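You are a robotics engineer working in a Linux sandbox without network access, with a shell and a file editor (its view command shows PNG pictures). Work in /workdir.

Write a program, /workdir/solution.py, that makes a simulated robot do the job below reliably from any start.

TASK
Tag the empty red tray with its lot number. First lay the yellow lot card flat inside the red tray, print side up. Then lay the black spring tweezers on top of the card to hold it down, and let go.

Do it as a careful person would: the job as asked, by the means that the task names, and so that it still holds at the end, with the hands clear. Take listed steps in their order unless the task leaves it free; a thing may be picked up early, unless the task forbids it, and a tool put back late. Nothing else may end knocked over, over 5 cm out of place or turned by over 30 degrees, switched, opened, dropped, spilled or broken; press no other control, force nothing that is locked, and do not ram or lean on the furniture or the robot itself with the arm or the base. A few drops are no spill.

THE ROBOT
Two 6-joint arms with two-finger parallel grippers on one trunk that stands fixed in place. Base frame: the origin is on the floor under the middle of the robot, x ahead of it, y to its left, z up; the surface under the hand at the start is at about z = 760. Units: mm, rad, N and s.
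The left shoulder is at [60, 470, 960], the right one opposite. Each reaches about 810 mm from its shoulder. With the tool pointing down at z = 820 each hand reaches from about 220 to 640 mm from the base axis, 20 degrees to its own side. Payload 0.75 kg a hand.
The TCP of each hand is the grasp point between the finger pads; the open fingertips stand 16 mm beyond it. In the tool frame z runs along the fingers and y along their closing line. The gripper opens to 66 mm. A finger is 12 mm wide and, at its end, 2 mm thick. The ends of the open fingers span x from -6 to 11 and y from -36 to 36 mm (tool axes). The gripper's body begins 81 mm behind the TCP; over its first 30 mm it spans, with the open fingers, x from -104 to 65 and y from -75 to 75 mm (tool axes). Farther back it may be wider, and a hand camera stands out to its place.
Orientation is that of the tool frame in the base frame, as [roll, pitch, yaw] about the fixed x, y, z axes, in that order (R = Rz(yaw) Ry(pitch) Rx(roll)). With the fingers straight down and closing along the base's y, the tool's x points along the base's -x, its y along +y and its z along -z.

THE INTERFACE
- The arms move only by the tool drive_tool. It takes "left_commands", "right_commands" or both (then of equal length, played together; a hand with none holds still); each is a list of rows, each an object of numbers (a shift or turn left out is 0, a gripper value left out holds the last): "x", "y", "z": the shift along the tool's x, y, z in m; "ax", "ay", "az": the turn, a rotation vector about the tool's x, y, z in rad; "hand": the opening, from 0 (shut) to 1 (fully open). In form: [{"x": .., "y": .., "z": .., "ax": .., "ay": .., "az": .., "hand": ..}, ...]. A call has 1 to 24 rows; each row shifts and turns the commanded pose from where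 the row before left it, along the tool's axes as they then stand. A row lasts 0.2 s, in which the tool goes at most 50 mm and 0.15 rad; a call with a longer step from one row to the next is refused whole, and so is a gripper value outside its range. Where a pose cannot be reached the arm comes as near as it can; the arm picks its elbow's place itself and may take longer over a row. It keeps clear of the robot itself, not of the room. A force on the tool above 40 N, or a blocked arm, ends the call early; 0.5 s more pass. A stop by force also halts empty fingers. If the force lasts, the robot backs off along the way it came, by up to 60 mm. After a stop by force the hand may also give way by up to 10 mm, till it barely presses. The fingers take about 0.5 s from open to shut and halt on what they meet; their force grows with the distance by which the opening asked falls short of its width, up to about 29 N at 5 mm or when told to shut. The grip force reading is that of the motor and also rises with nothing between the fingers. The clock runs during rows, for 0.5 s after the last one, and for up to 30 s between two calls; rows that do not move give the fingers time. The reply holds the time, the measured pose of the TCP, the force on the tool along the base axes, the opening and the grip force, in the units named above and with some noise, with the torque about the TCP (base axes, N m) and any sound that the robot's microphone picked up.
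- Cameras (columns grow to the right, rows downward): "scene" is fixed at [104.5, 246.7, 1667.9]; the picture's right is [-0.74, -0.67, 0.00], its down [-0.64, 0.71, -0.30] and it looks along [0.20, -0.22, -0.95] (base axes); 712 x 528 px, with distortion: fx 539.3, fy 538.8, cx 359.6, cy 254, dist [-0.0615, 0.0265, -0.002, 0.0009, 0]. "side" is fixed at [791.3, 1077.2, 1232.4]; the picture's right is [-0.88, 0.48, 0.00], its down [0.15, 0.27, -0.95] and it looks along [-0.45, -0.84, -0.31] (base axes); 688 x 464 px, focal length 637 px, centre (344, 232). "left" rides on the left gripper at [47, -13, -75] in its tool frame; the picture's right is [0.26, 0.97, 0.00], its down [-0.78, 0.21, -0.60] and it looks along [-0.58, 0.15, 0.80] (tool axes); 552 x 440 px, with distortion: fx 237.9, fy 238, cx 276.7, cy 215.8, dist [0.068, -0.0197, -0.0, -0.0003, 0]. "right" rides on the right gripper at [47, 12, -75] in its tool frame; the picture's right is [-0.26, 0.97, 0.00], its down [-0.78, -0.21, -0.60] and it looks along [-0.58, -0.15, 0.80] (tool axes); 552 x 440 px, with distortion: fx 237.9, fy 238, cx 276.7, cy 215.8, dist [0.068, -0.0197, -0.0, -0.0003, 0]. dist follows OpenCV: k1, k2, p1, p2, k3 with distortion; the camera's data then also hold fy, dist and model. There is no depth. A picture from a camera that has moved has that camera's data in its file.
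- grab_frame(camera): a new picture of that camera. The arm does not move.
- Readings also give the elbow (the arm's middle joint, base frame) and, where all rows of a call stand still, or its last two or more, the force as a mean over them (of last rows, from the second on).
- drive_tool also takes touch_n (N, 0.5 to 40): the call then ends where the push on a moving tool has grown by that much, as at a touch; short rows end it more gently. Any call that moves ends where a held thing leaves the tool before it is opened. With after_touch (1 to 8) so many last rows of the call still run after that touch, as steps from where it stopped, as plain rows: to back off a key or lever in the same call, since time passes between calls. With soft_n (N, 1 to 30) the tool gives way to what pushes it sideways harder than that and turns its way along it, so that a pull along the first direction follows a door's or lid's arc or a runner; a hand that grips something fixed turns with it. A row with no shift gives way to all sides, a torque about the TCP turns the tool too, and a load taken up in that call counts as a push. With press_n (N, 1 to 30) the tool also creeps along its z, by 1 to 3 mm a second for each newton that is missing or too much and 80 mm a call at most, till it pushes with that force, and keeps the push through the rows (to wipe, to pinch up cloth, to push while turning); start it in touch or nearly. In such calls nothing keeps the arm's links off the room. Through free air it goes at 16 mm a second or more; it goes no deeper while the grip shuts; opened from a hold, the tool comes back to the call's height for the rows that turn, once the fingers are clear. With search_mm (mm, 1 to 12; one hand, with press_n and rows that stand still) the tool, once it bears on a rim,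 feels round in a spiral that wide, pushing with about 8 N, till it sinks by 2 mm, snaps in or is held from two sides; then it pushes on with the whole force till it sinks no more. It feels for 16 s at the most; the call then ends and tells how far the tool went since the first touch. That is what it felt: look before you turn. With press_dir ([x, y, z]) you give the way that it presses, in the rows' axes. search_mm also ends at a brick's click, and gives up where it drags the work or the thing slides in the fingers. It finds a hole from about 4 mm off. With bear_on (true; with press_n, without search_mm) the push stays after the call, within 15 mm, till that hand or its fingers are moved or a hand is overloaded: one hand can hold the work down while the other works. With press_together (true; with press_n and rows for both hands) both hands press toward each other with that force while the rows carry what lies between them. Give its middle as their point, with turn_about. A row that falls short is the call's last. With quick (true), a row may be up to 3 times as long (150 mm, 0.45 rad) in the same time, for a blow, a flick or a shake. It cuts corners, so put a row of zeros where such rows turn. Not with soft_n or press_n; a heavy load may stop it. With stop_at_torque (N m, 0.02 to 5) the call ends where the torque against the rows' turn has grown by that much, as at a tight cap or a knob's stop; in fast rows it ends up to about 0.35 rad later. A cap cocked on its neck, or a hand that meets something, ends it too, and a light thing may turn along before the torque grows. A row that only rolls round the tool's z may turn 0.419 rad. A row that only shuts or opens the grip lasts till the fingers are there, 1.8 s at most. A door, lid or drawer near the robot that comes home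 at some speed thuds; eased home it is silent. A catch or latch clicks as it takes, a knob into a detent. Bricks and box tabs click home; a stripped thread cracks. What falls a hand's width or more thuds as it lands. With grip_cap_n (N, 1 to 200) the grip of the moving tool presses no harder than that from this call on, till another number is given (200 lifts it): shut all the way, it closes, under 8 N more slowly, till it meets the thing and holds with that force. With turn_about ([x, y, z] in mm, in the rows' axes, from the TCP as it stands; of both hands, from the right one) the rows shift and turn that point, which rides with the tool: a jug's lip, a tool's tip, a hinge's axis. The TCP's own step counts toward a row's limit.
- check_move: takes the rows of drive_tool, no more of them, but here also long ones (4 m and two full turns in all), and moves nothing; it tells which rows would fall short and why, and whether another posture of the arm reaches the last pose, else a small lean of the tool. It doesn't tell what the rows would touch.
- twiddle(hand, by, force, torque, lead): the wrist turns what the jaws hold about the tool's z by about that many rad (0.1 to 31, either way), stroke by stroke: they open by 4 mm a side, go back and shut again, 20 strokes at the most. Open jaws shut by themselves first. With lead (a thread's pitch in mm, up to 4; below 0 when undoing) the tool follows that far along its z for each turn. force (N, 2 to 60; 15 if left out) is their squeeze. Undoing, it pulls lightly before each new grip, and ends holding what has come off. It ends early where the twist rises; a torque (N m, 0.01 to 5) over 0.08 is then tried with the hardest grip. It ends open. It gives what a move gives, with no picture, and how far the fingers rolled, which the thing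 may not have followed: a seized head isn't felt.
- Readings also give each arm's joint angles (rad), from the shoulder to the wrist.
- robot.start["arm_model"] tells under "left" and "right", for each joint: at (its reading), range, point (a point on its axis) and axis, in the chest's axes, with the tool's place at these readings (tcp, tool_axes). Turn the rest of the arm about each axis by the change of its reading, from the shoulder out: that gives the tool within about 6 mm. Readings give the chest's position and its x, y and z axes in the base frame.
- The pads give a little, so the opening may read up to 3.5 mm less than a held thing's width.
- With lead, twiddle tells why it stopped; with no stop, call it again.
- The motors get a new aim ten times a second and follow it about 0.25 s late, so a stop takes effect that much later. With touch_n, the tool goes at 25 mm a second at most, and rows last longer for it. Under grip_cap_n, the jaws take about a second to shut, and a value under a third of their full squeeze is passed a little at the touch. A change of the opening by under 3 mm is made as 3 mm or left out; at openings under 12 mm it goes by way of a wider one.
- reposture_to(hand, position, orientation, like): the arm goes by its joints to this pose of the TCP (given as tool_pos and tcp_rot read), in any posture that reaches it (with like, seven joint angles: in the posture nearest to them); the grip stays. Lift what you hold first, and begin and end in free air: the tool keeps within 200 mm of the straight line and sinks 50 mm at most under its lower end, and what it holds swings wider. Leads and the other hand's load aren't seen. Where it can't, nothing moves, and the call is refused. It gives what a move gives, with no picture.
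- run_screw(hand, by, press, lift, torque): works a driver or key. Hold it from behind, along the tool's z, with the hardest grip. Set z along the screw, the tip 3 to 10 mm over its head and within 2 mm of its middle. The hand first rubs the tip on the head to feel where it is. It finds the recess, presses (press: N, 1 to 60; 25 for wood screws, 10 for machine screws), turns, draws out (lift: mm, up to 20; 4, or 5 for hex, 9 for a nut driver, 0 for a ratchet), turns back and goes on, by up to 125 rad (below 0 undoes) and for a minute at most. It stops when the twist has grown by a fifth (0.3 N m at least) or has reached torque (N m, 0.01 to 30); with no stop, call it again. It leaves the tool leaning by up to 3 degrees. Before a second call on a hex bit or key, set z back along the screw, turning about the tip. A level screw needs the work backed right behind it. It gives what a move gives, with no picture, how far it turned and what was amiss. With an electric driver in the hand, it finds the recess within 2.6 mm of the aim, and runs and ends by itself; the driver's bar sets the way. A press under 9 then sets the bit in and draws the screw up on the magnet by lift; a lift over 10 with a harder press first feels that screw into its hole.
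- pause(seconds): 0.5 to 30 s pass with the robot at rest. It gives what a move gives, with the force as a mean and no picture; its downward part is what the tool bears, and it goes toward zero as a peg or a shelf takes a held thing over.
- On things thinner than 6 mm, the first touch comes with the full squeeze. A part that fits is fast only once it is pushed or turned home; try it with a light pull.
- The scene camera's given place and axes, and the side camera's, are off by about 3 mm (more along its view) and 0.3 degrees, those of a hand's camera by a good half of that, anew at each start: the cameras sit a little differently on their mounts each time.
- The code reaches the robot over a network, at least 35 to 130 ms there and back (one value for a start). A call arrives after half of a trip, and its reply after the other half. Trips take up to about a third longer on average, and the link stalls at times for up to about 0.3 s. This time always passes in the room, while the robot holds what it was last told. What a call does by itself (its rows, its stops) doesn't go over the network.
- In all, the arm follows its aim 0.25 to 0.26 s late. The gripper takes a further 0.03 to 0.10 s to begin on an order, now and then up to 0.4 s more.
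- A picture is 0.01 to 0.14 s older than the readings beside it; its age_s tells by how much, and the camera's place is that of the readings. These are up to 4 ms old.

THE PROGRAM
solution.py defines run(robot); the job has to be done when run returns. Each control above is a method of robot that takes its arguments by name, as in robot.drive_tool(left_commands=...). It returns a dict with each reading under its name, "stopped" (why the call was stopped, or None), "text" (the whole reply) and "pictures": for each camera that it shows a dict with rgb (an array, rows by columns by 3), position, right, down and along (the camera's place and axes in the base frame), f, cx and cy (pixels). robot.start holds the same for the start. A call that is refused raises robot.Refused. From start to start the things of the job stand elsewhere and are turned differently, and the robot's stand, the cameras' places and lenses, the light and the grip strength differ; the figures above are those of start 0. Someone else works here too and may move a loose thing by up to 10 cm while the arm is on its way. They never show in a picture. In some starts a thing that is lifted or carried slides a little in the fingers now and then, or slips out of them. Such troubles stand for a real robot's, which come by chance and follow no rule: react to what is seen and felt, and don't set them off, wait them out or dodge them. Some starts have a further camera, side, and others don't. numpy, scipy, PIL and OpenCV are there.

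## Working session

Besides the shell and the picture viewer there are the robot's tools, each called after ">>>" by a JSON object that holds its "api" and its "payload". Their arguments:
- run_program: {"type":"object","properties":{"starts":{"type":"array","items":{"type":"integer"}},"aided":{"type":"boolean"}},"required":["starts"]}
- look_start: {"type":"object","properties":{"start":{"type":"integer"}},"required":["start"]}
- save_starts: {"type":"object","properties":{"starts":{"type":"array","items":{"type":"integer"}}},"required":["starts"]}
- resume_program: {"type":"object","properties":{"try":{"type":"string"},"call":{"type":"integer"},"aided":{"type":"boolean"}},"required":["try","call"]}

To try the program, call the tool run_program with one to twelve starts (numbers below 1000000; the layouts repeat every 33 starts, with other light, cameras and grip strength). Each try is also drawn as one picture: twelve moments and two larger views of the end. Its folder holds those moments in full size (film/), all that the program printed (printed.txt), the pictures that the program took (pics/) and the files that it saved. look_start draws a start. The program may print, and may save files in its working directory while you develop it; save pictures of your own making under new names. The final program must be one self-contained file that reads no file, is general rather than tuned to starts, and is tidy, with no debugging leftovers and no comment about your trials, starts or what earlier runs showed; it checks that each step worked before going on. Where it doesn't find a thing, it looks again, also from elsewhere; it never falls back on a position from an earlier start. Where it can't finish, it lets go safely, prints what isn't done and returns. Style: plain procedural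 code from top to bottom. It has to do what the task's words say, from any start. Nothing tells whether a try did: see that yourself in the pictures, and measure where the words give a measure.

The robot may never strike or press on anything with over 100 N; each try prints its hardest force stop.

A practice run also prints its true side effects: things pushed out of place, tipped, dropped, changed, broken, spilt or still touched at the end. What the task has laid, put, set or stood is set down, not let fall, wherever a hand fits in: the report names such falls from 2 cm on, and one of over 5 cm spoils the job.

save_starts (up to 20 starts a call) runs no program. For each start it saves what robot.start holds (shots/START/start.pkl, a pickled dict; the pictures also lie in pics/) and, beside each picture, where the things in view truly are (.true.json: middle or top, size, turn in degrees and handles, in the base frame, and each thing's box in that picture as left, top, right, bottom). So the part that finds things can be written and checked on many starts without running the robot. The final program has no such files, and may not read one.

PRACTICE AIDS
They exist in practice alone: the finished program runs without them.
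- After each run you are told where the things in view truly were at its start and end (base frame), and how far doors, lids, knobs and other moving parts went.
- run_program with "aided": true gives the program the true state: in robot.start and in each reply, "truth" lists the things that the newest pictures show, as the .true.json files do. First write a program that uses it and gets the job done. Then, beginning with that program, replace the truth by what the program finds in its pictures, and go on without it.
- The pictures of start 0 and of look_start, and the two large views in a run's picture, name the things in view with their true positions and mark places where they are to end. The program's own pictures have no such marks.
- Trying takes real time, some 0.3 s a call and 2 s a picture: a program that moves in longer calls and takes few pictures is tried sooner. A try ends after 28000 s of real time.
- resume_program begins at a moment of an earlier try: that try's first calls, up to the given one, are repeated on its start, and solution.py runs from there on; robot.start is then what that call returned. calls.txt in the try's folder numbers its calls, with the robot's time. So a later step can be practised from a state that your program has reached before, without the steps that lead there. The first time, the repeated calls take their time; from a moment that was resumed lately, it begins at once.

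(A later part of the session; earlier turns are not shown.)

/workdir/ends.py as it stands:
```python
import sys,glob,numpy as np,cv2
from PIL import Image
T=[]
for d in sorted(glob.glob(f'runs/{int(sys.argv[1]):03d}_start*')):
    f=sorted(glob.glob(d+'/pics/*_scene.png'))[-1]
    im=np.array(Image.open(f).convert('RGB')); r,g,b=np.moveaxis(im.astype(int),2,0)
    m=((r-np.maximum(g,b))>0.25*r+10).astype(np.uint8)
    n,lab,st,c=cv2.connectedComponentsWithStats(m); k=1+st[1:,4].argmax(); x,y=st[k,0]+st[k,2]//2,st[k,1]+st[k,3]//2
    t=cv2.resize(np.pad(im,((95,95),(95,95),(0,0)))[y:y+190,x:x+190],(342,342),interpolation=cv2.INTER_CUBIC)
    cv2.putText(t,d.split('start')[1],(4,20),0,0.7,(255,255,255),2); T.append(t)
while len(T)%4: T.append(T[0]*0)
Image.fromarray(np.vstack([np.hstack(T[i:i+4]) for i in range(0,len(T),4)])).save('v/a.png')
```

View /workdir/v/a.png

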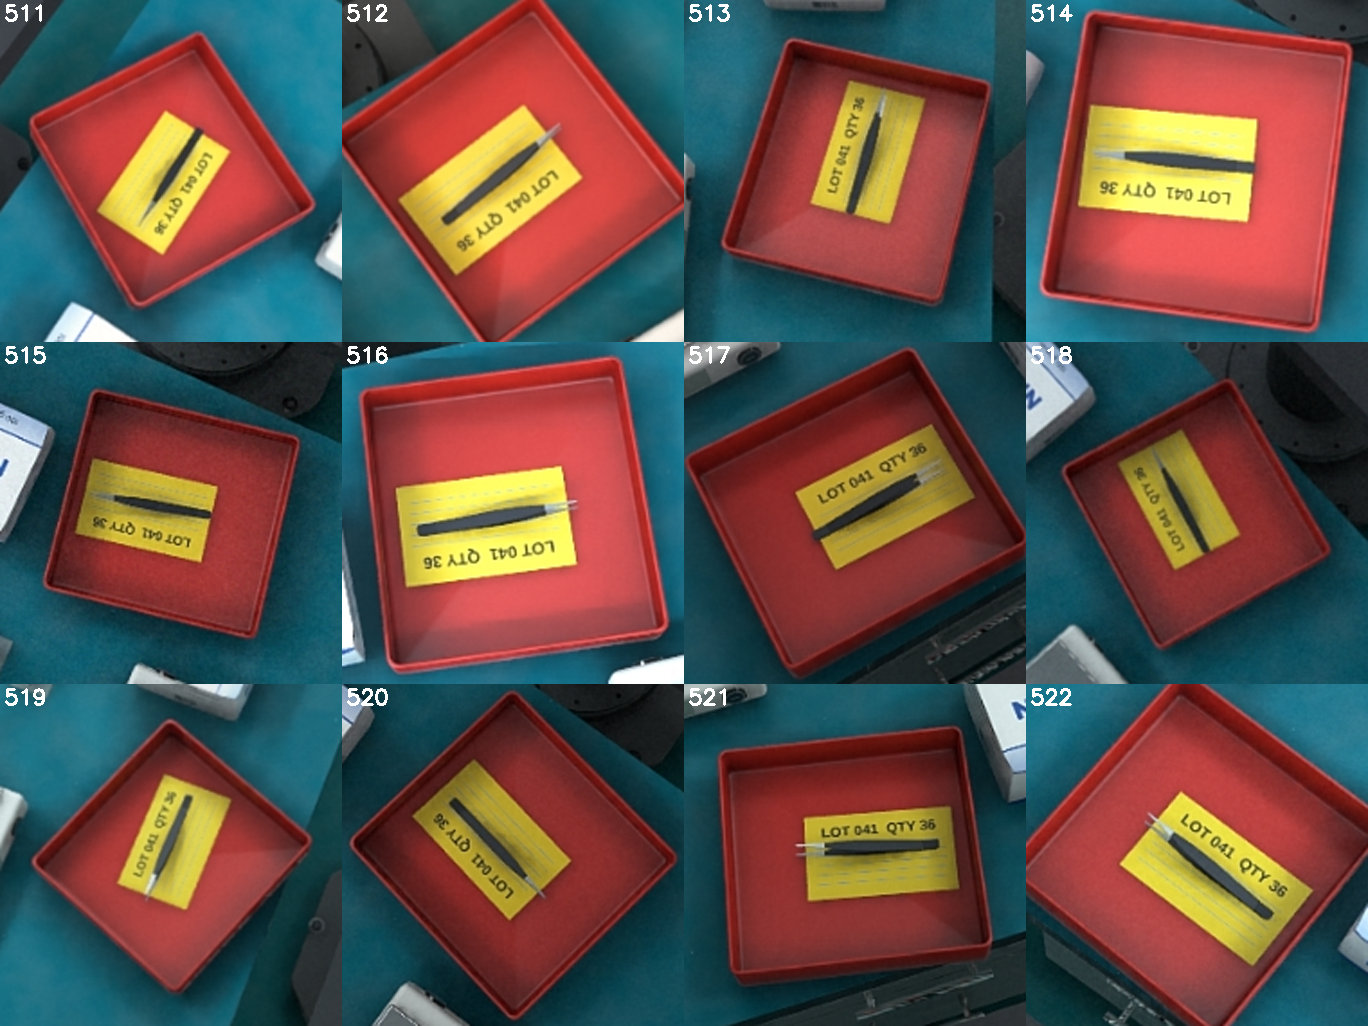

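>>> {"api": "run_program", "payload": {"starts": [523,524,525,526,527,528,529,530,539,540,542,543]}}

```text
start 523: the program ran to its end; ended at 86 s after 53 calls; force stops 0; side effects: none; picture: runs/040_start523/film.png
truly, at the start (base frame, mm): lot 041 route card middle [420.0, 17.0, 827.0], turned -90.0 degrees; red reject tray top [370.0, 241.0, 764.0], turned -107.0 degrees; tweezers middle [415.0, 448.0, 761.0], turned -9.0 degrees; plastic separator sheet middle [430.0, -451.0, 800.0], turned -90.0 degrees; cardboard cover sheet middle [467.0, -421.0, 803.0], turned -90.0 degrees; circuit board panel middle [542.0, -615.0, 769.0], turned -178.0 degrees; tweezer leg middle [412.0, 448.0, 770.0], turned to 10.6 degrees (shut 11.0, open 0.0); red reject tray middle [370.0, 241.0, 780.0], turned -107.0 degrees; tare key middle [528.0, 260.0, 786.0], slid to -0.0 (shut 0.0, open 2.0); rear panel of the work mat middle [477.0, -834.0, 773.0], turned 77.0 degrees; bench scale middle [650.0, 340.0, 786.0], turned -90.0 degrees; bench lamp switch middle [542.0, 70.0, 1090.0], turned to 12.0 degrees (shut -12.0, open 12.0); front panel of the work mat middle [362.0, -962.0, 773.0], turned -122.0 degrees; cardboard work mat middle [437.0, -975.0, 756.0], turned -90.0 degrees
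truly, at the end (base frame, mm): lot 041 route card middle [360.0, 218.0, 765.0], turned -107.0 degrees; red reject tray top [370.0, 241.0, 764.0], turned -107.0 degrees; tweezers middle [362.0, 231.0, 767.0], turned 73.0 degrees; plastic separator sheet middle [430.0, -451.0, 800.0], turned -90.0 degrees; cardboard cover sheet middle [467.0, -421.0, 803.0], turned -90.0 degrees; circuit board panel middle [542.0, -615.0, 769.0], turned -178.0 degrees; rear panel of the work mat middle [477.0, -834.0, 773.0], turned 77.0 degrees
truly, parts that move: tweezer leg turns from 11 (shut) to 0 (open) degrees: 10.6 at the start, 10.5 to 10.6 on the way, 10.6 at the end; tare key slides from 0 (shut) to 2 (open) mm: -0 at the start, -0 to -0 on the way, -0 at the end; bench lamp switch turns from -12 (shut) to 12 (open) degrees: 12 at the start, 12 to 12 on the way, 12 at the end
The card lies in the tray and the tweezers lie on it.

start 524: the program ran to its end; ended at 107 s after 59 calls; force stops 0; side effects: none; picture: runs/040_start524/film.png
truly, at the start (base frame, mm): lot 041 route card middle [420.0, -83.0, 827.0], turned -90.0 degrees; red reject tray top [386.0, 139.0, 764.0], turned 175.0 degrees; tweezers middle [463.0, 321.0, 761.0], turned -42.0 degrees; box of nitrile gloves middle [420.0, -143.0, 793.0], turned -90.0 degrees; bench lamp switch middle [542.0, -30.0, 1090.0], turned to 12.0 degrees (shut -12.0, open 12.0); red reject tray middle [386.0, 139.0, 780.0], turned 175.0 degrees; tweezer leg middle [461.0, 324.0, 770.0], turned to 10.6 degrees (shut 11.0, open 0.0); tare key middle [528.0, 160.0, 786.0], slid to -0.0 (shut 0.0, open 2.0); circuit board panel middle [365.0, -385.0, 769.0], turned 179.0 degrees; bench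 scale middle [650.0, 240.0, 786.0], turned -90.0 degrees; reject stamp middle [720.0, -10.0, 795.0], turned -90.0 degrees; circuit board panel middle [540.0, -385.0, 769.0], turned 180.0 degrees; pass stamp middle [720.0, 70.0, 795.0], turned -90.0 degrees
truly, at the end (base frame, mm): lot 041 route card middle [384.0, 118.0, 765.0], turned -93.0 degrees; red reject tray top [386.0, 139.0, 764.0], turned 175.0 degrees; tweezers middle [386.0, 120.0, 767.0], turned -94.0 degrees; plastic separator sheet middle [430.0, -551.0, 800.0], turned -90.0 degrees; cardboard cover sheet middle [467.0, -521.0, 803.0], turned -90.0 degrees; plastic separator sheet middle [448.0, -555.0, 779.0], turned -90.0 degrees; circuit board panel middle [365.0, -385.0, 769.0], turned 179.0 degrees
truly, parts that move: bench lamp switch turns from -12 (shut) to 12 (open) degrees: 12 at the start, 12 to 12 on the way, 12 at the end; tweezer leg turns from 11 (shut) to 0 (open) degrees: 10.6 at the start, 10.2 to 10.6 on the way, 10.6 at the end; tare key slides from 0 (shut) to 2 (open) mm: -0 at the start, -0 to -0 on the way, -0 at the end; top pedestal drawer slides from 0 (shut) to 455 (open) mm: 0 at the start, 0 to 0 on the way, 0 at the end
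Setback: the tweezers are no longer where they were
The card lies in the tray and the tweezers lie on it.

start 525: the program ran to its end; ended at 90 s after 49 calls; force stops 0; side effects: none; picture: runs/040_start525/film.png
truly, at the start (base frame, mm): lot 041 route card middle [420.0, -133.0, 827.0], turned -90.0 degrees; red reject tray top [400.0, 60.0, 764.0], turned -90.0 degrees; tweezers middle [364.0, 293.0, 761.0], turned 90.0 degrees; bench lamp switch middle [542.0, -80.0, 1090.0], turned to 12.0 degrees (shut -12.0, open 12.0); red reject tray middle [400.0, 60.0, 780.0], turned -90.0 degrees; box of nitrile gloves middle [420.0, -193.0, 793.0], turned -90.0 degrees; tweezer leg middle [364.0, 290.0, 770.0], turned to 10.6 degrees (shut 11.0, open 0.0); tare key middle [528.0, 110.0, 786.0], slid to -0.0 (shut 0.0, open 2.0); bench scale middle [650.0, 190.0, 786.0], turned -90.0 degrees; circuit board panel middle [365.0, -435.0, 769.0], turned 179.0 degrees
truly, at the end (base frame, mm): lot 041 route card middle [403.0, 30.0, 765.0], turned -89.0 degrees; red reject tray top [400.0, 60.0, 764.0], turned -90.0 degrees; tweezers middle [400.0, 42.0, 767.0], turned 91.0 degrees; plastic separator sheet middle [429.0, -601.0, 800.0], turned -90.0 degrees; cardboard cover sheet middle [466.0, -571.0, 803.0], turned -90.0 degrees; plastic separator sheet middle [448.0, -606.0, 779.0], turned -90.0 degrees; circuit board panel middle [365.0, -435.0, 769.0], turned 179.0 degrees; circuit board panel middle [540.0, -435.0, 769.0], turned 180.0 degrees
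truly, parts that move: bench lamp switch turns from -12 (shut) to 12 (open) degrees: 12 at the start, 12 to 12 on the way, 12 at the end; tweezer leg turns from 11 (shut) to 0 (open) degrees: 10.6 at the start, 9.8 to 10.6 on the way, 10.6 at the end; tare key slides from 0 (shut) to 2 (open) mm: -0 at the start, -0 to -0 on the way, -0 at the end; top pedestal drawer slides from 0 (shut) to 455 (open) mm: 0 at the start, 0 to 0 on the way, 0 at the end
The card lies in the tray and the tweezers lie on it.

start 526: the program ran to its end; ended at 122 s after 68 calls; force stops 0; side effects: none; picture: runs/040_start526/film.png
truly, at the start (base frame, mm): lot 041 route card middle [420.0, -133.0, 827.0], turned -90.0 degrees; red reject tray top [347.0, 93.0, 764.0], turned -75.0 degrees; tweezers middle [392.0, 239.0, 761.0], turned 0.0 degrees; box of nitrile gloves middle [420.0, -193.0, 793.0], turned -90.0 degrees; bench lamp switch middle [542.0, -80.0, 1090.0], turned to 12.0 degrees (shut -12.0, open 12.0); red reject tray middle [347.0, 93.0, 780.0], turned -75.0 degrees; tweezer leg middle [389.0, 239.0, 770.0], turned to 10.6 degrees (shut 11.0, open 0.0); tare key middle [528.0, 110.0, 786.0], slid to -0.0 (shut 0.0, open 2.0); bench scale middle [650.0, 190.0, 786.0], turned -90.0 degrees; reject stamp middle [720.0, -60.0, 795.0], turned -90.0 degrees; circuit board panel middle [540.0, -435.0, 769.0], turned 180.0 degrees
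truly, at the end (base frame, mm): lot 041 route card middle [357.0, 62.0, 765.0], turned -74.0 degrees; red reject tray top [347.0, 93.0, 764.0], turned -75.0 degrees; tweezers middle [355.0, 61.0, 767.0], turned -74.0 degrees; plastic separator sheet middle [429.0, -601.0, 800.0], turned -90.0 degrees; cardboard cover sheet middle [466.0, -571.0, 803.0], turned -90.0 degrees; plastic separator sheet middle [448.0, -606.0, 779.0], turned -90.0 degrees; circuit board panel middle [540.0, -435.0, 769.0], turned 180.0 degrees
truly, parts that move: bench lamp switch turns from -12 (shut) to 12 (open) degrees: 12 at the start, 12 to 12 on the way, 12 at the end; tweezer leg turns from 11 (shut) to 0 (open) degrees: 10.6 at the start, 9 to 10.7 on the way, 10.6 at the end; tare key slides from 0 (shut) to 2 (open) mm: -0 at the start, -0 to -0 on the way, -0 at the end; top pedestal drawer slides from 0 (shut) to 455 (open) mm: 0 at the start, 0 to 0 on the way, 0 at the end
The card lies in the tray and the tweezers lie on it.

start 527: the program ran to its end; ended at 88 s after 47 calls; force stops 0; side effects: none; picture: runs/040_start527/film.png
truly, at the start (base frame, mm): lot 041 route card middle [470.0, -133.0, 827.0], turned -90.0 degrees; red reject tray top [387.0, 98.0, 764.0], turned 175.0 degrees; tweezers middle [452.0, 233.0, 761.0], turned 171.0 degrees; red reject tray middle [387.0, 98.0, 780.0], turned 175.0 degrees; tweezer leg middle [455.0, 233.0, 770.0], turned to 10.6 degrees (shut 11.0, open 0.0); tare key middle [578.0, 110.0, 786.0], slid to -0.0 (shut 0.0, open 2.0); bench lamp switch middle [592.0, -80.0, 1090.0], turned to 12.0 degrees (shut -12.0, open 12.0); box of nitrile gloves middle [470.0, -193.0, 793.0], turned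 -90.0 degrees; bench scale middle [700.0, 190.0, 786.0], turned -90.0 degrees; circuit board panel middle [415.0, -435.0, 769.0], turned 179.0 degrees; pass stamp middle [770.0, 20.0, 795.0], turned -90.0 degrees
truly, at the end (base frame, mm): lot 041 route card middle [382.0, 77.0, 765.0], turned -93.0 degrees; red reject tray top [387.0, 98.0, 764.0], turned 175.0 degrees; tweezers middle [381.0, 84.0, 767.0], turned 86.0 degrees; plastic separator sheet middle [479.0, -601.0, 800.0], turned -90.0 degrees; cardboard cover sheet middle [516.0, -571.0, 803.0], turned -90.0 degrees; plastic separator sheet middle [498.0, -606.0, 779.0], turned -90.0 degrees; circuit board panel middle [415.0, -435.0, 769.0], turned 179.0 degrees
truly, parts that move: tweezer leg turns from 11 (shut) to 0 (open) degrees: 10.6 at the start, 9.5 to 10.6 on the way, 10.6 at the end; tare key slides from 0 (shut) to 2 (open) mm: -0 at the start, -0 to -0 on the way, -0 at the end; bench lamp switch turns from -12 (shut) to 12 (open) degrees: 12 at the start, 12 to 12 on the way, 12 at the end; top pedestal drawer slides from 0 (shut) to 455 (open) mm: 0 at the start, 0 to 0 on the way, 0 at the end
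The card lies in the tray and the tweezers lie on it.

start 528: the program ran to its end; ended at 126 s after 71 calls; force stops 0; side effects: none; picture: runs/040_start528/film.png
truly, at the start (base frame, mm): lot 041 route card middle [420.0, -83.0, 827.0], turned -90.0 degrees; red reject tray top [377.0, 130.0, 764.0], turned -17.0 degrees; tweezers middle [342.0, 349.0, 761.0], turned 23.0 degrees; bench lamp switch middle [542.0, -30.0, 1090.0], turned to 12.0 degrees (shut -12.0, open 12.0); tweezer leg middle [339.0, 347.0, 770.0], turned to 10.6 degrees (shut 11.0, open 0.0); box of nitrile gloves middle [420.0, -143.0, 793.0], turned -90.0 degrees; red reject tray middle [377.0, 130.0, 780.0], turned -17.0 degrees; tare key middle [528.0, 160.0, 786.0], slid to -0.0 (shut 0.0, open 2.0); bench scale middle [650.0, 240.0, 786.0], turned -90.0 degrees; circuit board panel middle [365.0, -385.0, 769.0], turned 179.0 degrees; circuit board panel middle [540.0, -385.0, 769.0], turned 180.0 degrees; pass stamp middle [720.0, 70.0, 795.0], turned -90.0 degrees; reject stamp middle [720.0, -10.0, 795.0], turned -90.0 degrees
truly, at the end (base frame, mm): lot 041 route card middle [373.0, 111.0, 765.0], turned -107.0 degrees; red reject tray top [377.0, 130.0, 764.0], turned -17.0 degrees; tweezers middle [376.0, 121.0, 767.0], turned 73.0 degrees; plastic separator sheet middle [429.0, -551.0, 800.0], turned -90.0 degrees; cardboard cover sheet middle [466.0, -521.0, 803.0], turned -90.0 degrees; plastic separator sheet middle [448.0, -556.0, 779.0], turned -90.0 degrees; circuit board panel middle [365.0, -385.0, 769.0], turned 179.0 degrees
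truly, parts that move: bench lamp switch turns from -12 (shut) to 12 (open) degrees: 12 at the start, 12 to 12 on the way, 12 at the end; tweezer leg turns from 11 (shut) to 0 (open) degrees: 10.6 at the start, 10.4 to 10.6 on the way, 10.6 at the end; tare key slides from 0 (shut) to 2 (open) mm: -0 at the start, -0 to -0 on the way, -0 at the end
Setback: the card has been moved
The card lies in the tray and the tweezers lie on it.

start 529: the program ran to its end; ended at 95 s after 56 calls; force stops 0; side effects: none; picture: runs/040_start529/film.png
truly, at the start (base frame, mm): lot 041 route card middle [420.0, -83.0, 827.0], turned -90.0 degrees; red reject tray top [353.0, 142.0, 764.0], turned 167.0 degrees; tweezers middle [469.0, 349.0, 761.0], turned 122.0 degrees; box of nitrile gloves middle [420.0, -143.0, 793.0], turned -90.0 degrees; bench lamp switch middle [542.0, -30.0, 1090.0], turned to 12.0 degrees (shut -12.0, open 12.0); red reject tray middle [353.0, 142.0, 780.0], turned 167.0 degrees; tare key middle [528.0, 160.0, 786.0], slid to -0.0 (shut 0.0, open 2.0); tweezer leg middle [471.0, 347.0, 770.0], turned to 10.6 degrees (shut 11.0, open 0.0); circuit board panel middle [365.0, -385.0, 769.0], turned 179.0 degrees; bench scale middle [650.0, 240.0, 786.0], turned -90.0 degrees; circuit board panel middle [540.0, -385.0, 769.0], turned 180.0 degrees; reject stamp middle [720.0, -10.0, 795.0], turned -90.0 degrees
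truly, at the end (base frame, mm): lot 041 route card middle [349.0, 121.0, 765.0], turned -103.0 degrees; red reject tray top [353.0, 142.0, 764.0], turned 167.0 degrees; tweezers middle [351.0, 129.0, 767.0], turned 77.0 degrees; plastic separator sheet middle [429.0, -551.0, 800.0], turned -90.0 degrees; cardboard cover sheet middle [466.0, -521.0, 803.0], turned -90.0 degrees; plastic separator sheet middle [448.0, -556.0, 779.0], turned -90.0 degrees; circuit board panel middle [365.0, -385.0, 769.0], turned 179.0 degrees; circuit board panel middle [540.0, -385.0, 769.0], turned 180.0 degrees
truly, parts that move: bench lamp switch turns from -12 (shut) to 12 (open) degrees: 12 at the start, 12 to 12 on the way, 12 at the end; tare key slides from 0 (shut) to 2 (open) mm: -0 at the start, -0 to -0 on the way, -0 at the end; tweezer leg turns from 11 (shut) to 0 (open) degrees: 10.6 at the start, 8.7 to 10.6 on the way, 10.6 at the end; top pedestal drawer slides from 0 (shut) to 455 (open) mm: 0 at the start, 0 to 0 on the way, 0 at the end
The card lies in the tray and the tweezers lie on it.

start 530: the program ran to its end; ended at 126 s after 68 calls; force stops 0; side effects: none; picture: runs/040_start530/film.png
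truly, at the start (base frame, mm): lot 041 route card middle [420.0, -133.0, 827.0], turned -90.0 degrees; red reject tray top [400.0, 60.0, 764.0], turned -90.0 degrees; tweezers middle [351.0, 190.0, 761.0], turned -1.0 degrees; box of nitrile gloves middle [420.0, -193.0, 793.0], turned -90.0 degrees; bench lamp switch middle [542.0, -80.0, 1090.0], turned to 12.0 degrees (shut -12.0, open 12.0); tweezer leg middle [348.0, 190.0, 770.0], turned to 10.6 degrees (shut 11.0, open 0.0); red reject tray middle [400.0, 60.0, 780.0], turned -90.0 degrees; tare key middle [528.0, 110.0, 786.0], slid to -0.0 (shut 0.0, open 2.0); circuit board panel middle [365.0, -435.0, 769.0], turned 179.0 degrees; bench scale middle [650.0, 190.0, 786.0], turned -90.0 degrees; reject stamp middle [720.0, -60.0, 795.0], turned -90.0 degrees; circuit board panel middle [540.0, -435.0, 769.0], turned 180.0 degrees
truly, at the end (base frame, mm): lot 041 route card middle [401.0, 36.0, 765.0], turned -89.0 degrees; red reject tray top [400.0, 60.0, 764.0], turned -90.0 degrees; tweezers middle [399.0, 50.0, 767.0], turned 90.0 degrees; plastic separator sheet middle [429.0, -601.0, 800.0], turned -90.0 degrees; cardboard cover sheet middle [466.0, -571.0, 803.0], turned -90.0 degrees; plastic separator sheet middle [448.0, -606.0, 779.0], turned -90.0 degrees; circuit board panel middle [365.0, -435.0, 769.0], turned 179.0 degrees; circuit board panel middle [540.0, -435.0, 769.0], turned 180.0 degrees
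truly, parts that move: bench lamp switch turns from -12 (shut) to 12 (open) degrees: 12 at the start, 12 to 12 on the way, 12 at the end; tweezer leg turns from 11 (shut) to 0 (open) degrees: 10.6 at the start, 10 to 10.7 on the way, 10.6 at the end; tare key slides from 0 (shut) to 2 (open) mm: -0 at the start, -0 to -0 on the way, -0 at the end
The card lies in the tray and the tweezers lie on it.

start 539: the program ran to its end; ended at 154 s after 83 calls; force stops 0; side effects: none; picture: runs/040_start539/film.png
truly, at the start (base frame, mm): lot 041 route card middle [420.0, -83.0, 827.0], turned -90.0 degrees; red reject tray top [362.0, 130.0, 764.0], turned 7.0 degrees; tweezers middle [394.0, 268.0, 761.0], turned 1.0 degrees; box of nitrile gloves middle [420.0, -143.0, 793.0], turned -90.0 degrees; tweezer leg middle [391.0, 268.0, 770.0], turned to 10.6 degrees (shut 11.0, open 0.0); red reject tray middle [362.0, 130.0, 780.0], turned 7.0 degrees; bench lamp switch middle [542.0, -30.0, 1090.0], turned to 12.0 degrees (shut -12.0, open 12.0); tare key middle [528.0, 160.0, 786.0], slid to -0.0 (shut 0.0, open 2.0); bench scale middle [650.0, 240.0, 786.0], turned -90.0 degrees; circuit board panel middle [365.0, -385.0, 769.0], turned 179.0 degrees; circuit board panel middle [540.0, -385.0, 769.0], turned 180.0 degrees; pass stamp middle [720.0, 70.0, 795.0], turned -90.0 degrees; reject stamp middle [720.0, -10.0, 795.0], turned -90.0 degrees
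truly, at the end (base frame, mm): lot 041 route card middle [365.0, 108.0, 765.0], turned -82.0 degrees; red reject tray top [362.0, 130.0, 764.0], turned 7.0 degrees; tweezers middle [363.0, 112.0, 767.0], turned -82.0 degrees; plastic separator sheet middle [430.0, -551.0, 800.0], turned -90.0 degrees; cardboard cover sheet middle [467.0, -521.0, 803.0], turned -90.0 degrees; plastic separator sheet middle [448.0, -555.0, 779.0], turned -90.0 degrees; circuit board panel middle [365.0, -385.0, 769.0], turned 179.0 degrees
truly, parts that move: tweezer leg turns from 11 (shut) to 0 (open) degrees: 10.6 at the start, 9.2 to 10.6 on the way, 10.6 at the end; bench lamp switch turns from -12 (shut) to 12 (open) degrees: 12 at the start, 12 to 12 on the way, 12 at the end; tare key slides from 0 (shut) to 2 (open) mm: -0 at the start, -0 to -0 on the way, -0 at the end; top pedestal drawer slides from 0 (shut) to 455 (open) mm: 0 at the start, 0 to 0 on the way, 0 at the end
Setback: the card has been moved
The card lies in the tray and the tweezers lie on it.

start 540: the program ran to its end; ended at 167 s after 88 calls; force stops 0; side effects: none; picture: runs/040_start540/film.png
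truly, at the start (base frame, mm): lot 041 route card middle [420.0, -83.0, 827.0], turned -90.0 degrees; red reject tray top [386.0, 139.0, 764.0], turned 10.0 degrees; tweezers middle [495.0, 338.0, 761.0], turned 80.0 degrees; bench lamp switch middle [542.0, -30.0, 1090.0], turned to 12.0 degrees (shut -12.0, open 12.0); tweezer leg middle [495.0, 335.0, 770.0], turned to 10.6 degrees (shut 11.0, open 0.0); tare key middle [528.0, 160.0, 786.0], slid to -0.0 (shut 0.0, open 2.0); box of nitrile gloves middle [420.0, -143.0, 793.0], turned -90.0 degrees; red reject tray middle [386.0, 139.0, 780.0], turned 10.0 degrees; bench scale middle [650.0, 240.0, 786.0], turned -90.0 degrees; pass stamp middle [720.0, 70.0, 795.0], turned -90.0 degrees
truly, at the end (base frame, mm): lot 041 route card middle [388.0, 119.0, 765.0], turned -80.0 degrees; red reject tray top [386.0, 139.0, 764.0], turned 10.0 degrees; tweezers middle [389.0, 128.0, 767.0], turned 100.0 degrees; plastic separator sheet middle [429.0, -551.0, 800.0], turned -90.0 degrees; cardboard cover sheet middle [466.0, -521.0, 803.0], turned -90.0 degrees; plastic separator sheet middle [448.0, -556.0, 779.0], turned -90.0 degrees
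truly, parts that move: bench lamp switch turns from -12 (shut) to 12 (open) degrees: 12 at the start, 12 to 12 on the way, 12 at the end; tweezer leg turns from 11 (shut) to 0 (open) degrees: 10.6 at the start, 9.6 to 10.7 on the way, 10.6 at the end; tare key slides from 0 (shut) to 2 (open) mm: -0 at the start, -0 to -0 on the way, -0 at the end
Setback: the left hand does not see the card where it was
The card lies in the tray and the tweezers lie on it.

start 542: the program ran to its end; ended at 115 s after 60 calls; force stops 0; side effects: none; picture: runs/040_start542/film.png
truly, at the start (base frame, mm): lot 041 route card middle [420.0, -33.0, 827.0], turned -90.0 degrees; red reject tray top [363.0, 164.0, 764.0], turned 102.0 degrees; tweezers middle [459.0, 362.0, 761.0], turned -96.0 degrees; tweezer leg middle [460.0, 366.0, 770.0], turned to 10.6 degrees (shut 11.0, open 0.0); bench lamp switch middle [543.0, 20.0, 1090.0], turned to 12.0 degrees (shut -12.0, open 12.0); box of nitrile gloves middle [420.0, -93.0, 793.0], turned -90.0 degrees; tare key middle [528.0, 210.0, 786.0], slid to -0.0 (shut 0.0, open 2.0); bench scale middle [650.0, 290.0, 786.0], turned -90.0 degrees; red reject tray middle [363.0, 164.0, 780.0], turned 102.0 degrees; pass stamp middle [720.0, 120.0, 795.0], turned -90.0 degrees; circuit board panel middle [540.0, -335.0, 769.0], turned 180.0 degrees; reject stamp middle [720.0, 40.0, 795.0], turned -90.0 degrees
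truly, at the end (base frame, mm): lot 041 route card middle [369.0, 140.0, 765.0], turned -77.0 degrees; red reject tray top [363.0, 164.0, 764.0], turned 102.0 degrees; tweezers middle [368.0, 143.0, 767.0], turned -77.0 degrees; plastic separator sheet middle [429.0, -501.0, 800.0], turned -90.0 degrees; cardboard cover sheet middle [466.0, -471.0, 803.0], turned -90.0 degrees; rear panel of the work mat middle [476.0, -885.0, 773.0], turned 77.0 degrees
truly, parts that move: tweezer leg turns from 11 (shut) to 0 (open) degrees: 10.6 at the start, 10.4 to 10.6 on the way, 10.6 at the end; bench lamp switch turns from -12 (shut) to 12 (open) degrees: 12 at the start, 12 to 12 on the way, 12 at the end; tare key slides from 0 (shut) to 2 (open) mm: -0 at the start, -0 to -0 on the way, -0 at the end
Setback: the tweezers are no longer where they were
The card lies in the tray and the tweezers lie on it.

start 543: the program ran to its end; ended at 241 s after 126 calls; force stops 0; side effects: none; picture: runs/040_start543/film.png
truly, at the start (base frame, mm): lot 041 route card middle [520.0, -183.0, 827.0], turned -90.0 degrees; red reject tray top [498.0, 1.0, 764.0], turned -9.0 degrees; tweezers middle [531.0, 208.0, 761.0], turned 94.0 degrees; box of nitrile gloves middle [520.0, -243.0, 793.0], turned -90.0 degrees; bench lamp switch middle [643.0, -130.0, 1090.0], turned to 12.0 degrees (shut -12.0, open 12.0); red reject tray middle [498.0, 1.0, 780.0], turned -9.0 degrees; tweezer leg middle [531.0, 204.0, 770.0], turned to 10.6 degrees (shut 11.0, open 0.0); tare key middle [628.0, 60.0, 786.0], slid to -0.0 (shut 0.0, open 2.0); circuit board panel middle [640.0, -485.0, 769.0], turned 180.0 degrees; cardboard cover sheet middle [567.0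, -621.0, 803.0], turned -90.0 degrees; plastic separator sheet middle [530.0, -651.0, 800.0], turned -90.0 degrees
truly, at the end (base frame, mm): lot 041 route card middle [508.0, -29.0, 765.0], turned -90.0 degrees; red reject tray top [498.0, 1.0, 764.0], turned -9.0 degrees; tweezers middle [514.0, -20.0, 771.0], turned 102.0 degrees; circuit board panel middle [465.0, -485.0, 769.0], turned 179.0 degrees; plastic separator sheet middle [530.0, -651.0, 800.0], turned -90.0 degrees; cardboard cover sheet middle [567.0, -621.0, 803.0], turned -90.0 degrees
truly, parts that move: bench lamp switch turns from -12 (shut) to 12 (open) degrees: 12 at the start, 12 to 12 on the way, 12 at the end; tweezer leg turns from 11 (shut) to 0 (open) degrees: 10.6 at the start, -0 to 10.7 on the way, 10.7 at the end; tare key slides from 0 (shut) to 2 (open) mm: -0 at the start, -0 to -0 on the way, -0 at the end
Setback: the right hand does not see the card where it was
Setback: the left arm was stopped: stopped in row 7 (left hand): the held thing left the tool; the commanded pose is now the measured one
Setback: the left arm was stopped: stopped in row 11 (left hand): the held thing left the tool; the commanded pose is now the measured one
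The card lies in the tray and the tweezers lie on it.
```

```bash
cd /workdir && md5sum solution.py && python3 ends.py 40 && ls runs | tail -15
```

```text
765ef7808340b977d358eee99ce8c2ad  solution.py
039_start520
039_start521
039_start522
040_start523
040_start524
040_start525
040_start526
040_start527
040_start528
040_start529
040_start530
040_start539
040_start540
040_start542
040_start543
```

View /workdir/v/a.png

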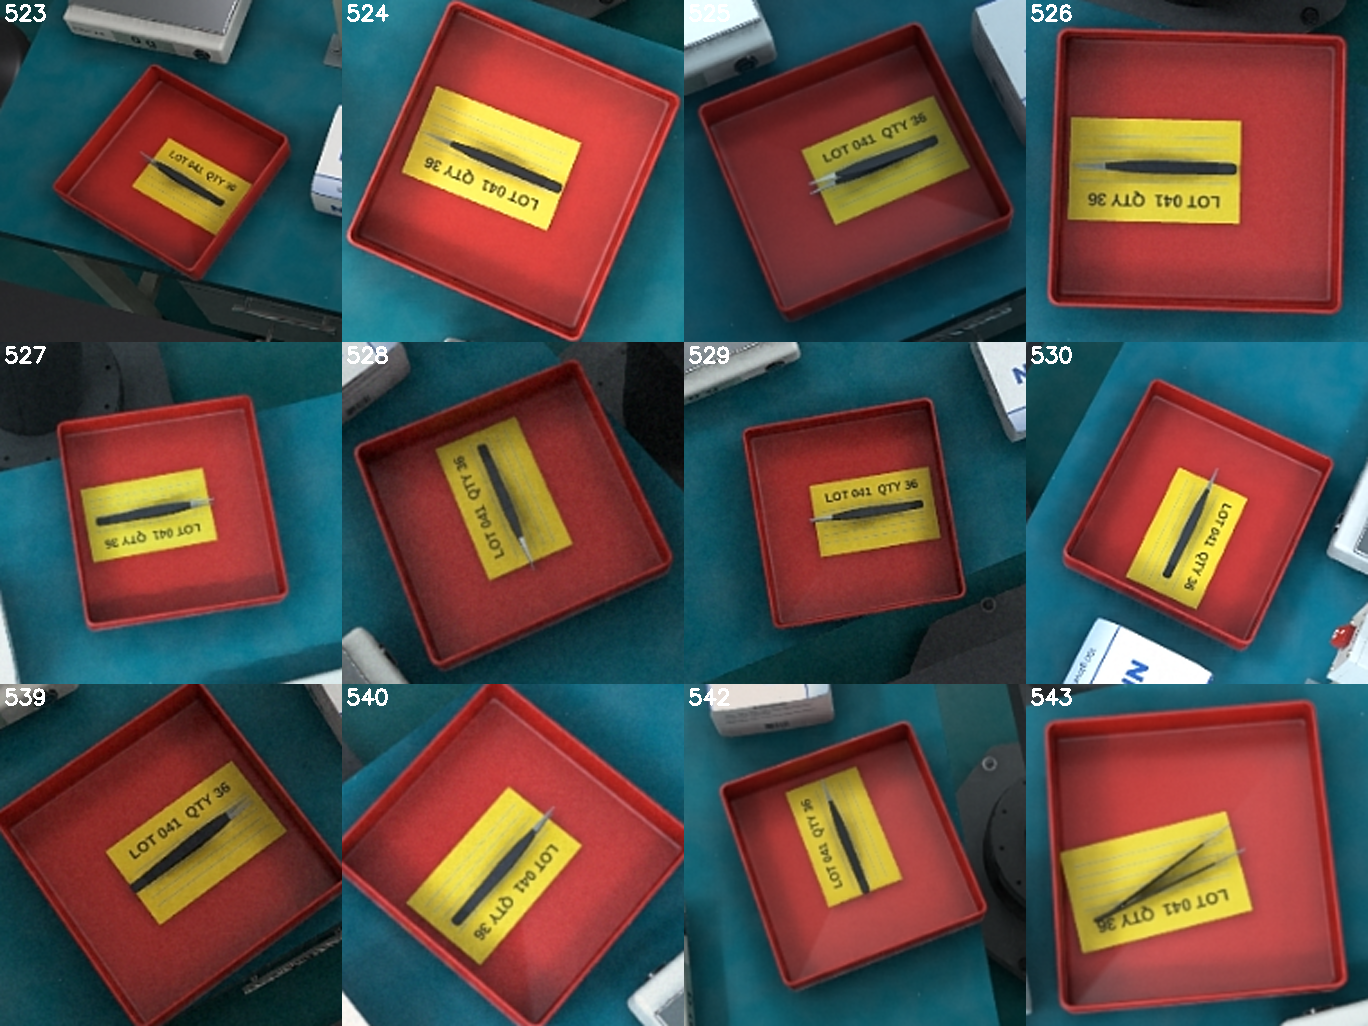

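```bash
cd /workdir && python3 -m py_compile solution.py && echo compiled; grep -nE "open\(|pickle|truth|imwrite|\.save\(|np\.load|json" solution.py; grep -n "^import\|^from" solution.py; ls runs/040_start523 runs/040_start543; echo; cat runs/040_start543/printed.txt | tail -20; echo ---; cat runs/040_start523/printed.txt | tail; ls runs/040_start523/film
```

```text
compiled
1095:def way_into_the_open(tweezers, plan, clear_at):
1260:    shift = way_into_the_open(tweezers, plan, clear_at) if cramped else None
6:from functools import partial
7:from itertools import product
9:import cv2
10:import numpy as np
11:from scipy import ndimage, optimize
runs/040_start523:
calls.txt
film
film.png
pics
printed.txt
solution.py

runs/040_start543:
calls.txt
film
film.png
pics
printed.txt
solution.py

Setback: the right hand does not see the card where it was
Setback: the left arm was stopped: stopped in row 7 (left hand): the held thing left the tool; the commanded pose is now the measured one
Setback: the left arm was stopped: stopped in row 11 (left hand): the held thing left the tool; the commanded pose is now the measured one
The card lies in the tray and the tweezers lie on it.
---
The card lies in the tray and the tweezers lie on it.
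00_0s.png
01_11s.png
02_12s.png
03_22s.png
04_28s.png
05_35s.png
06_44s.png
07_52s.png
08_63s.png
09_76s.png
10_83s.png
11_86s.png
```

View /workdir/runs/040_start543/film.png

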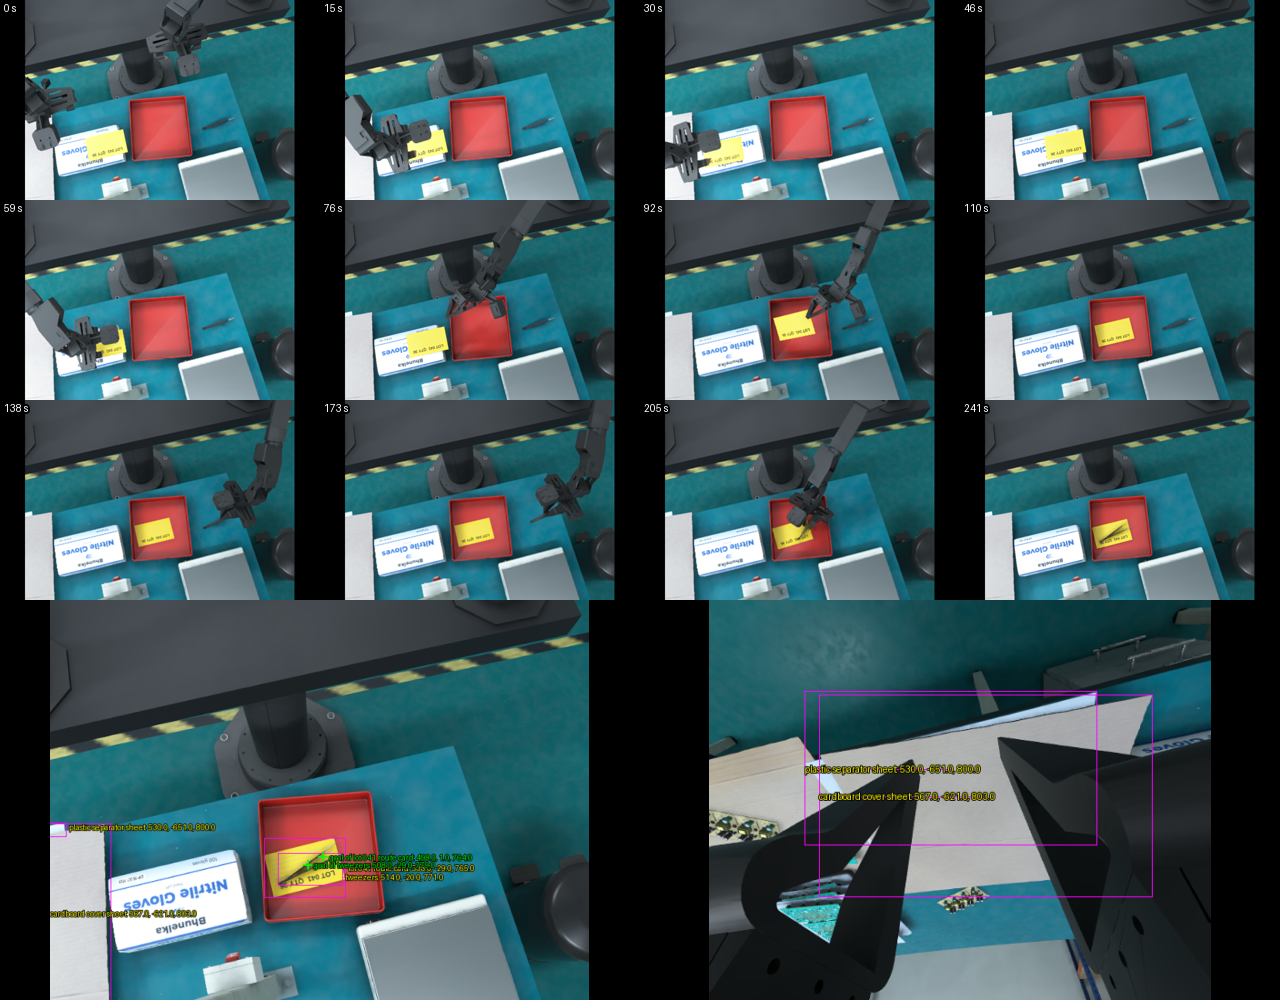

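View /workdir/runs/040_start523/film.png

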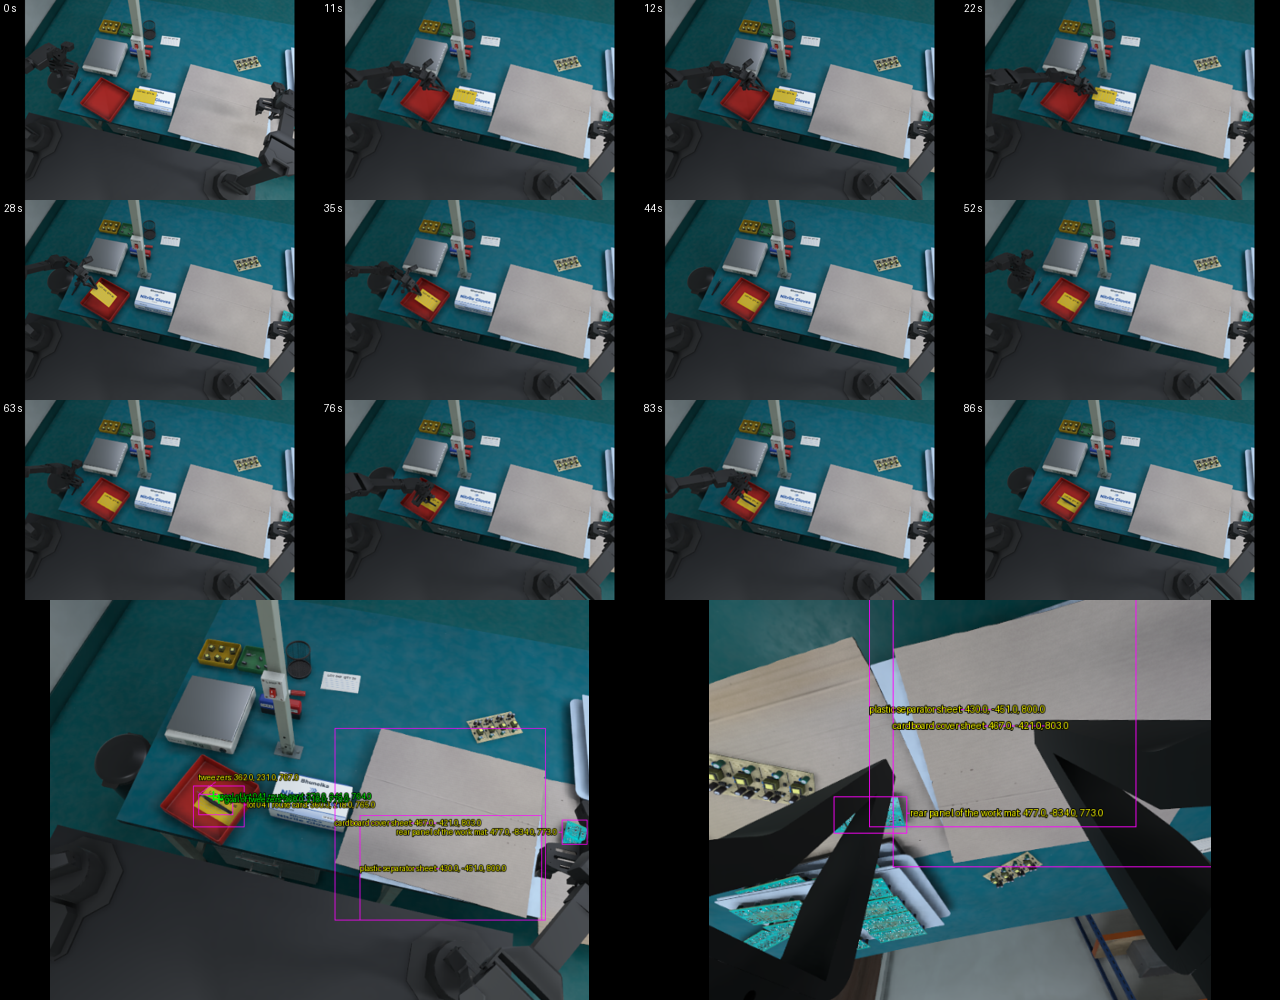

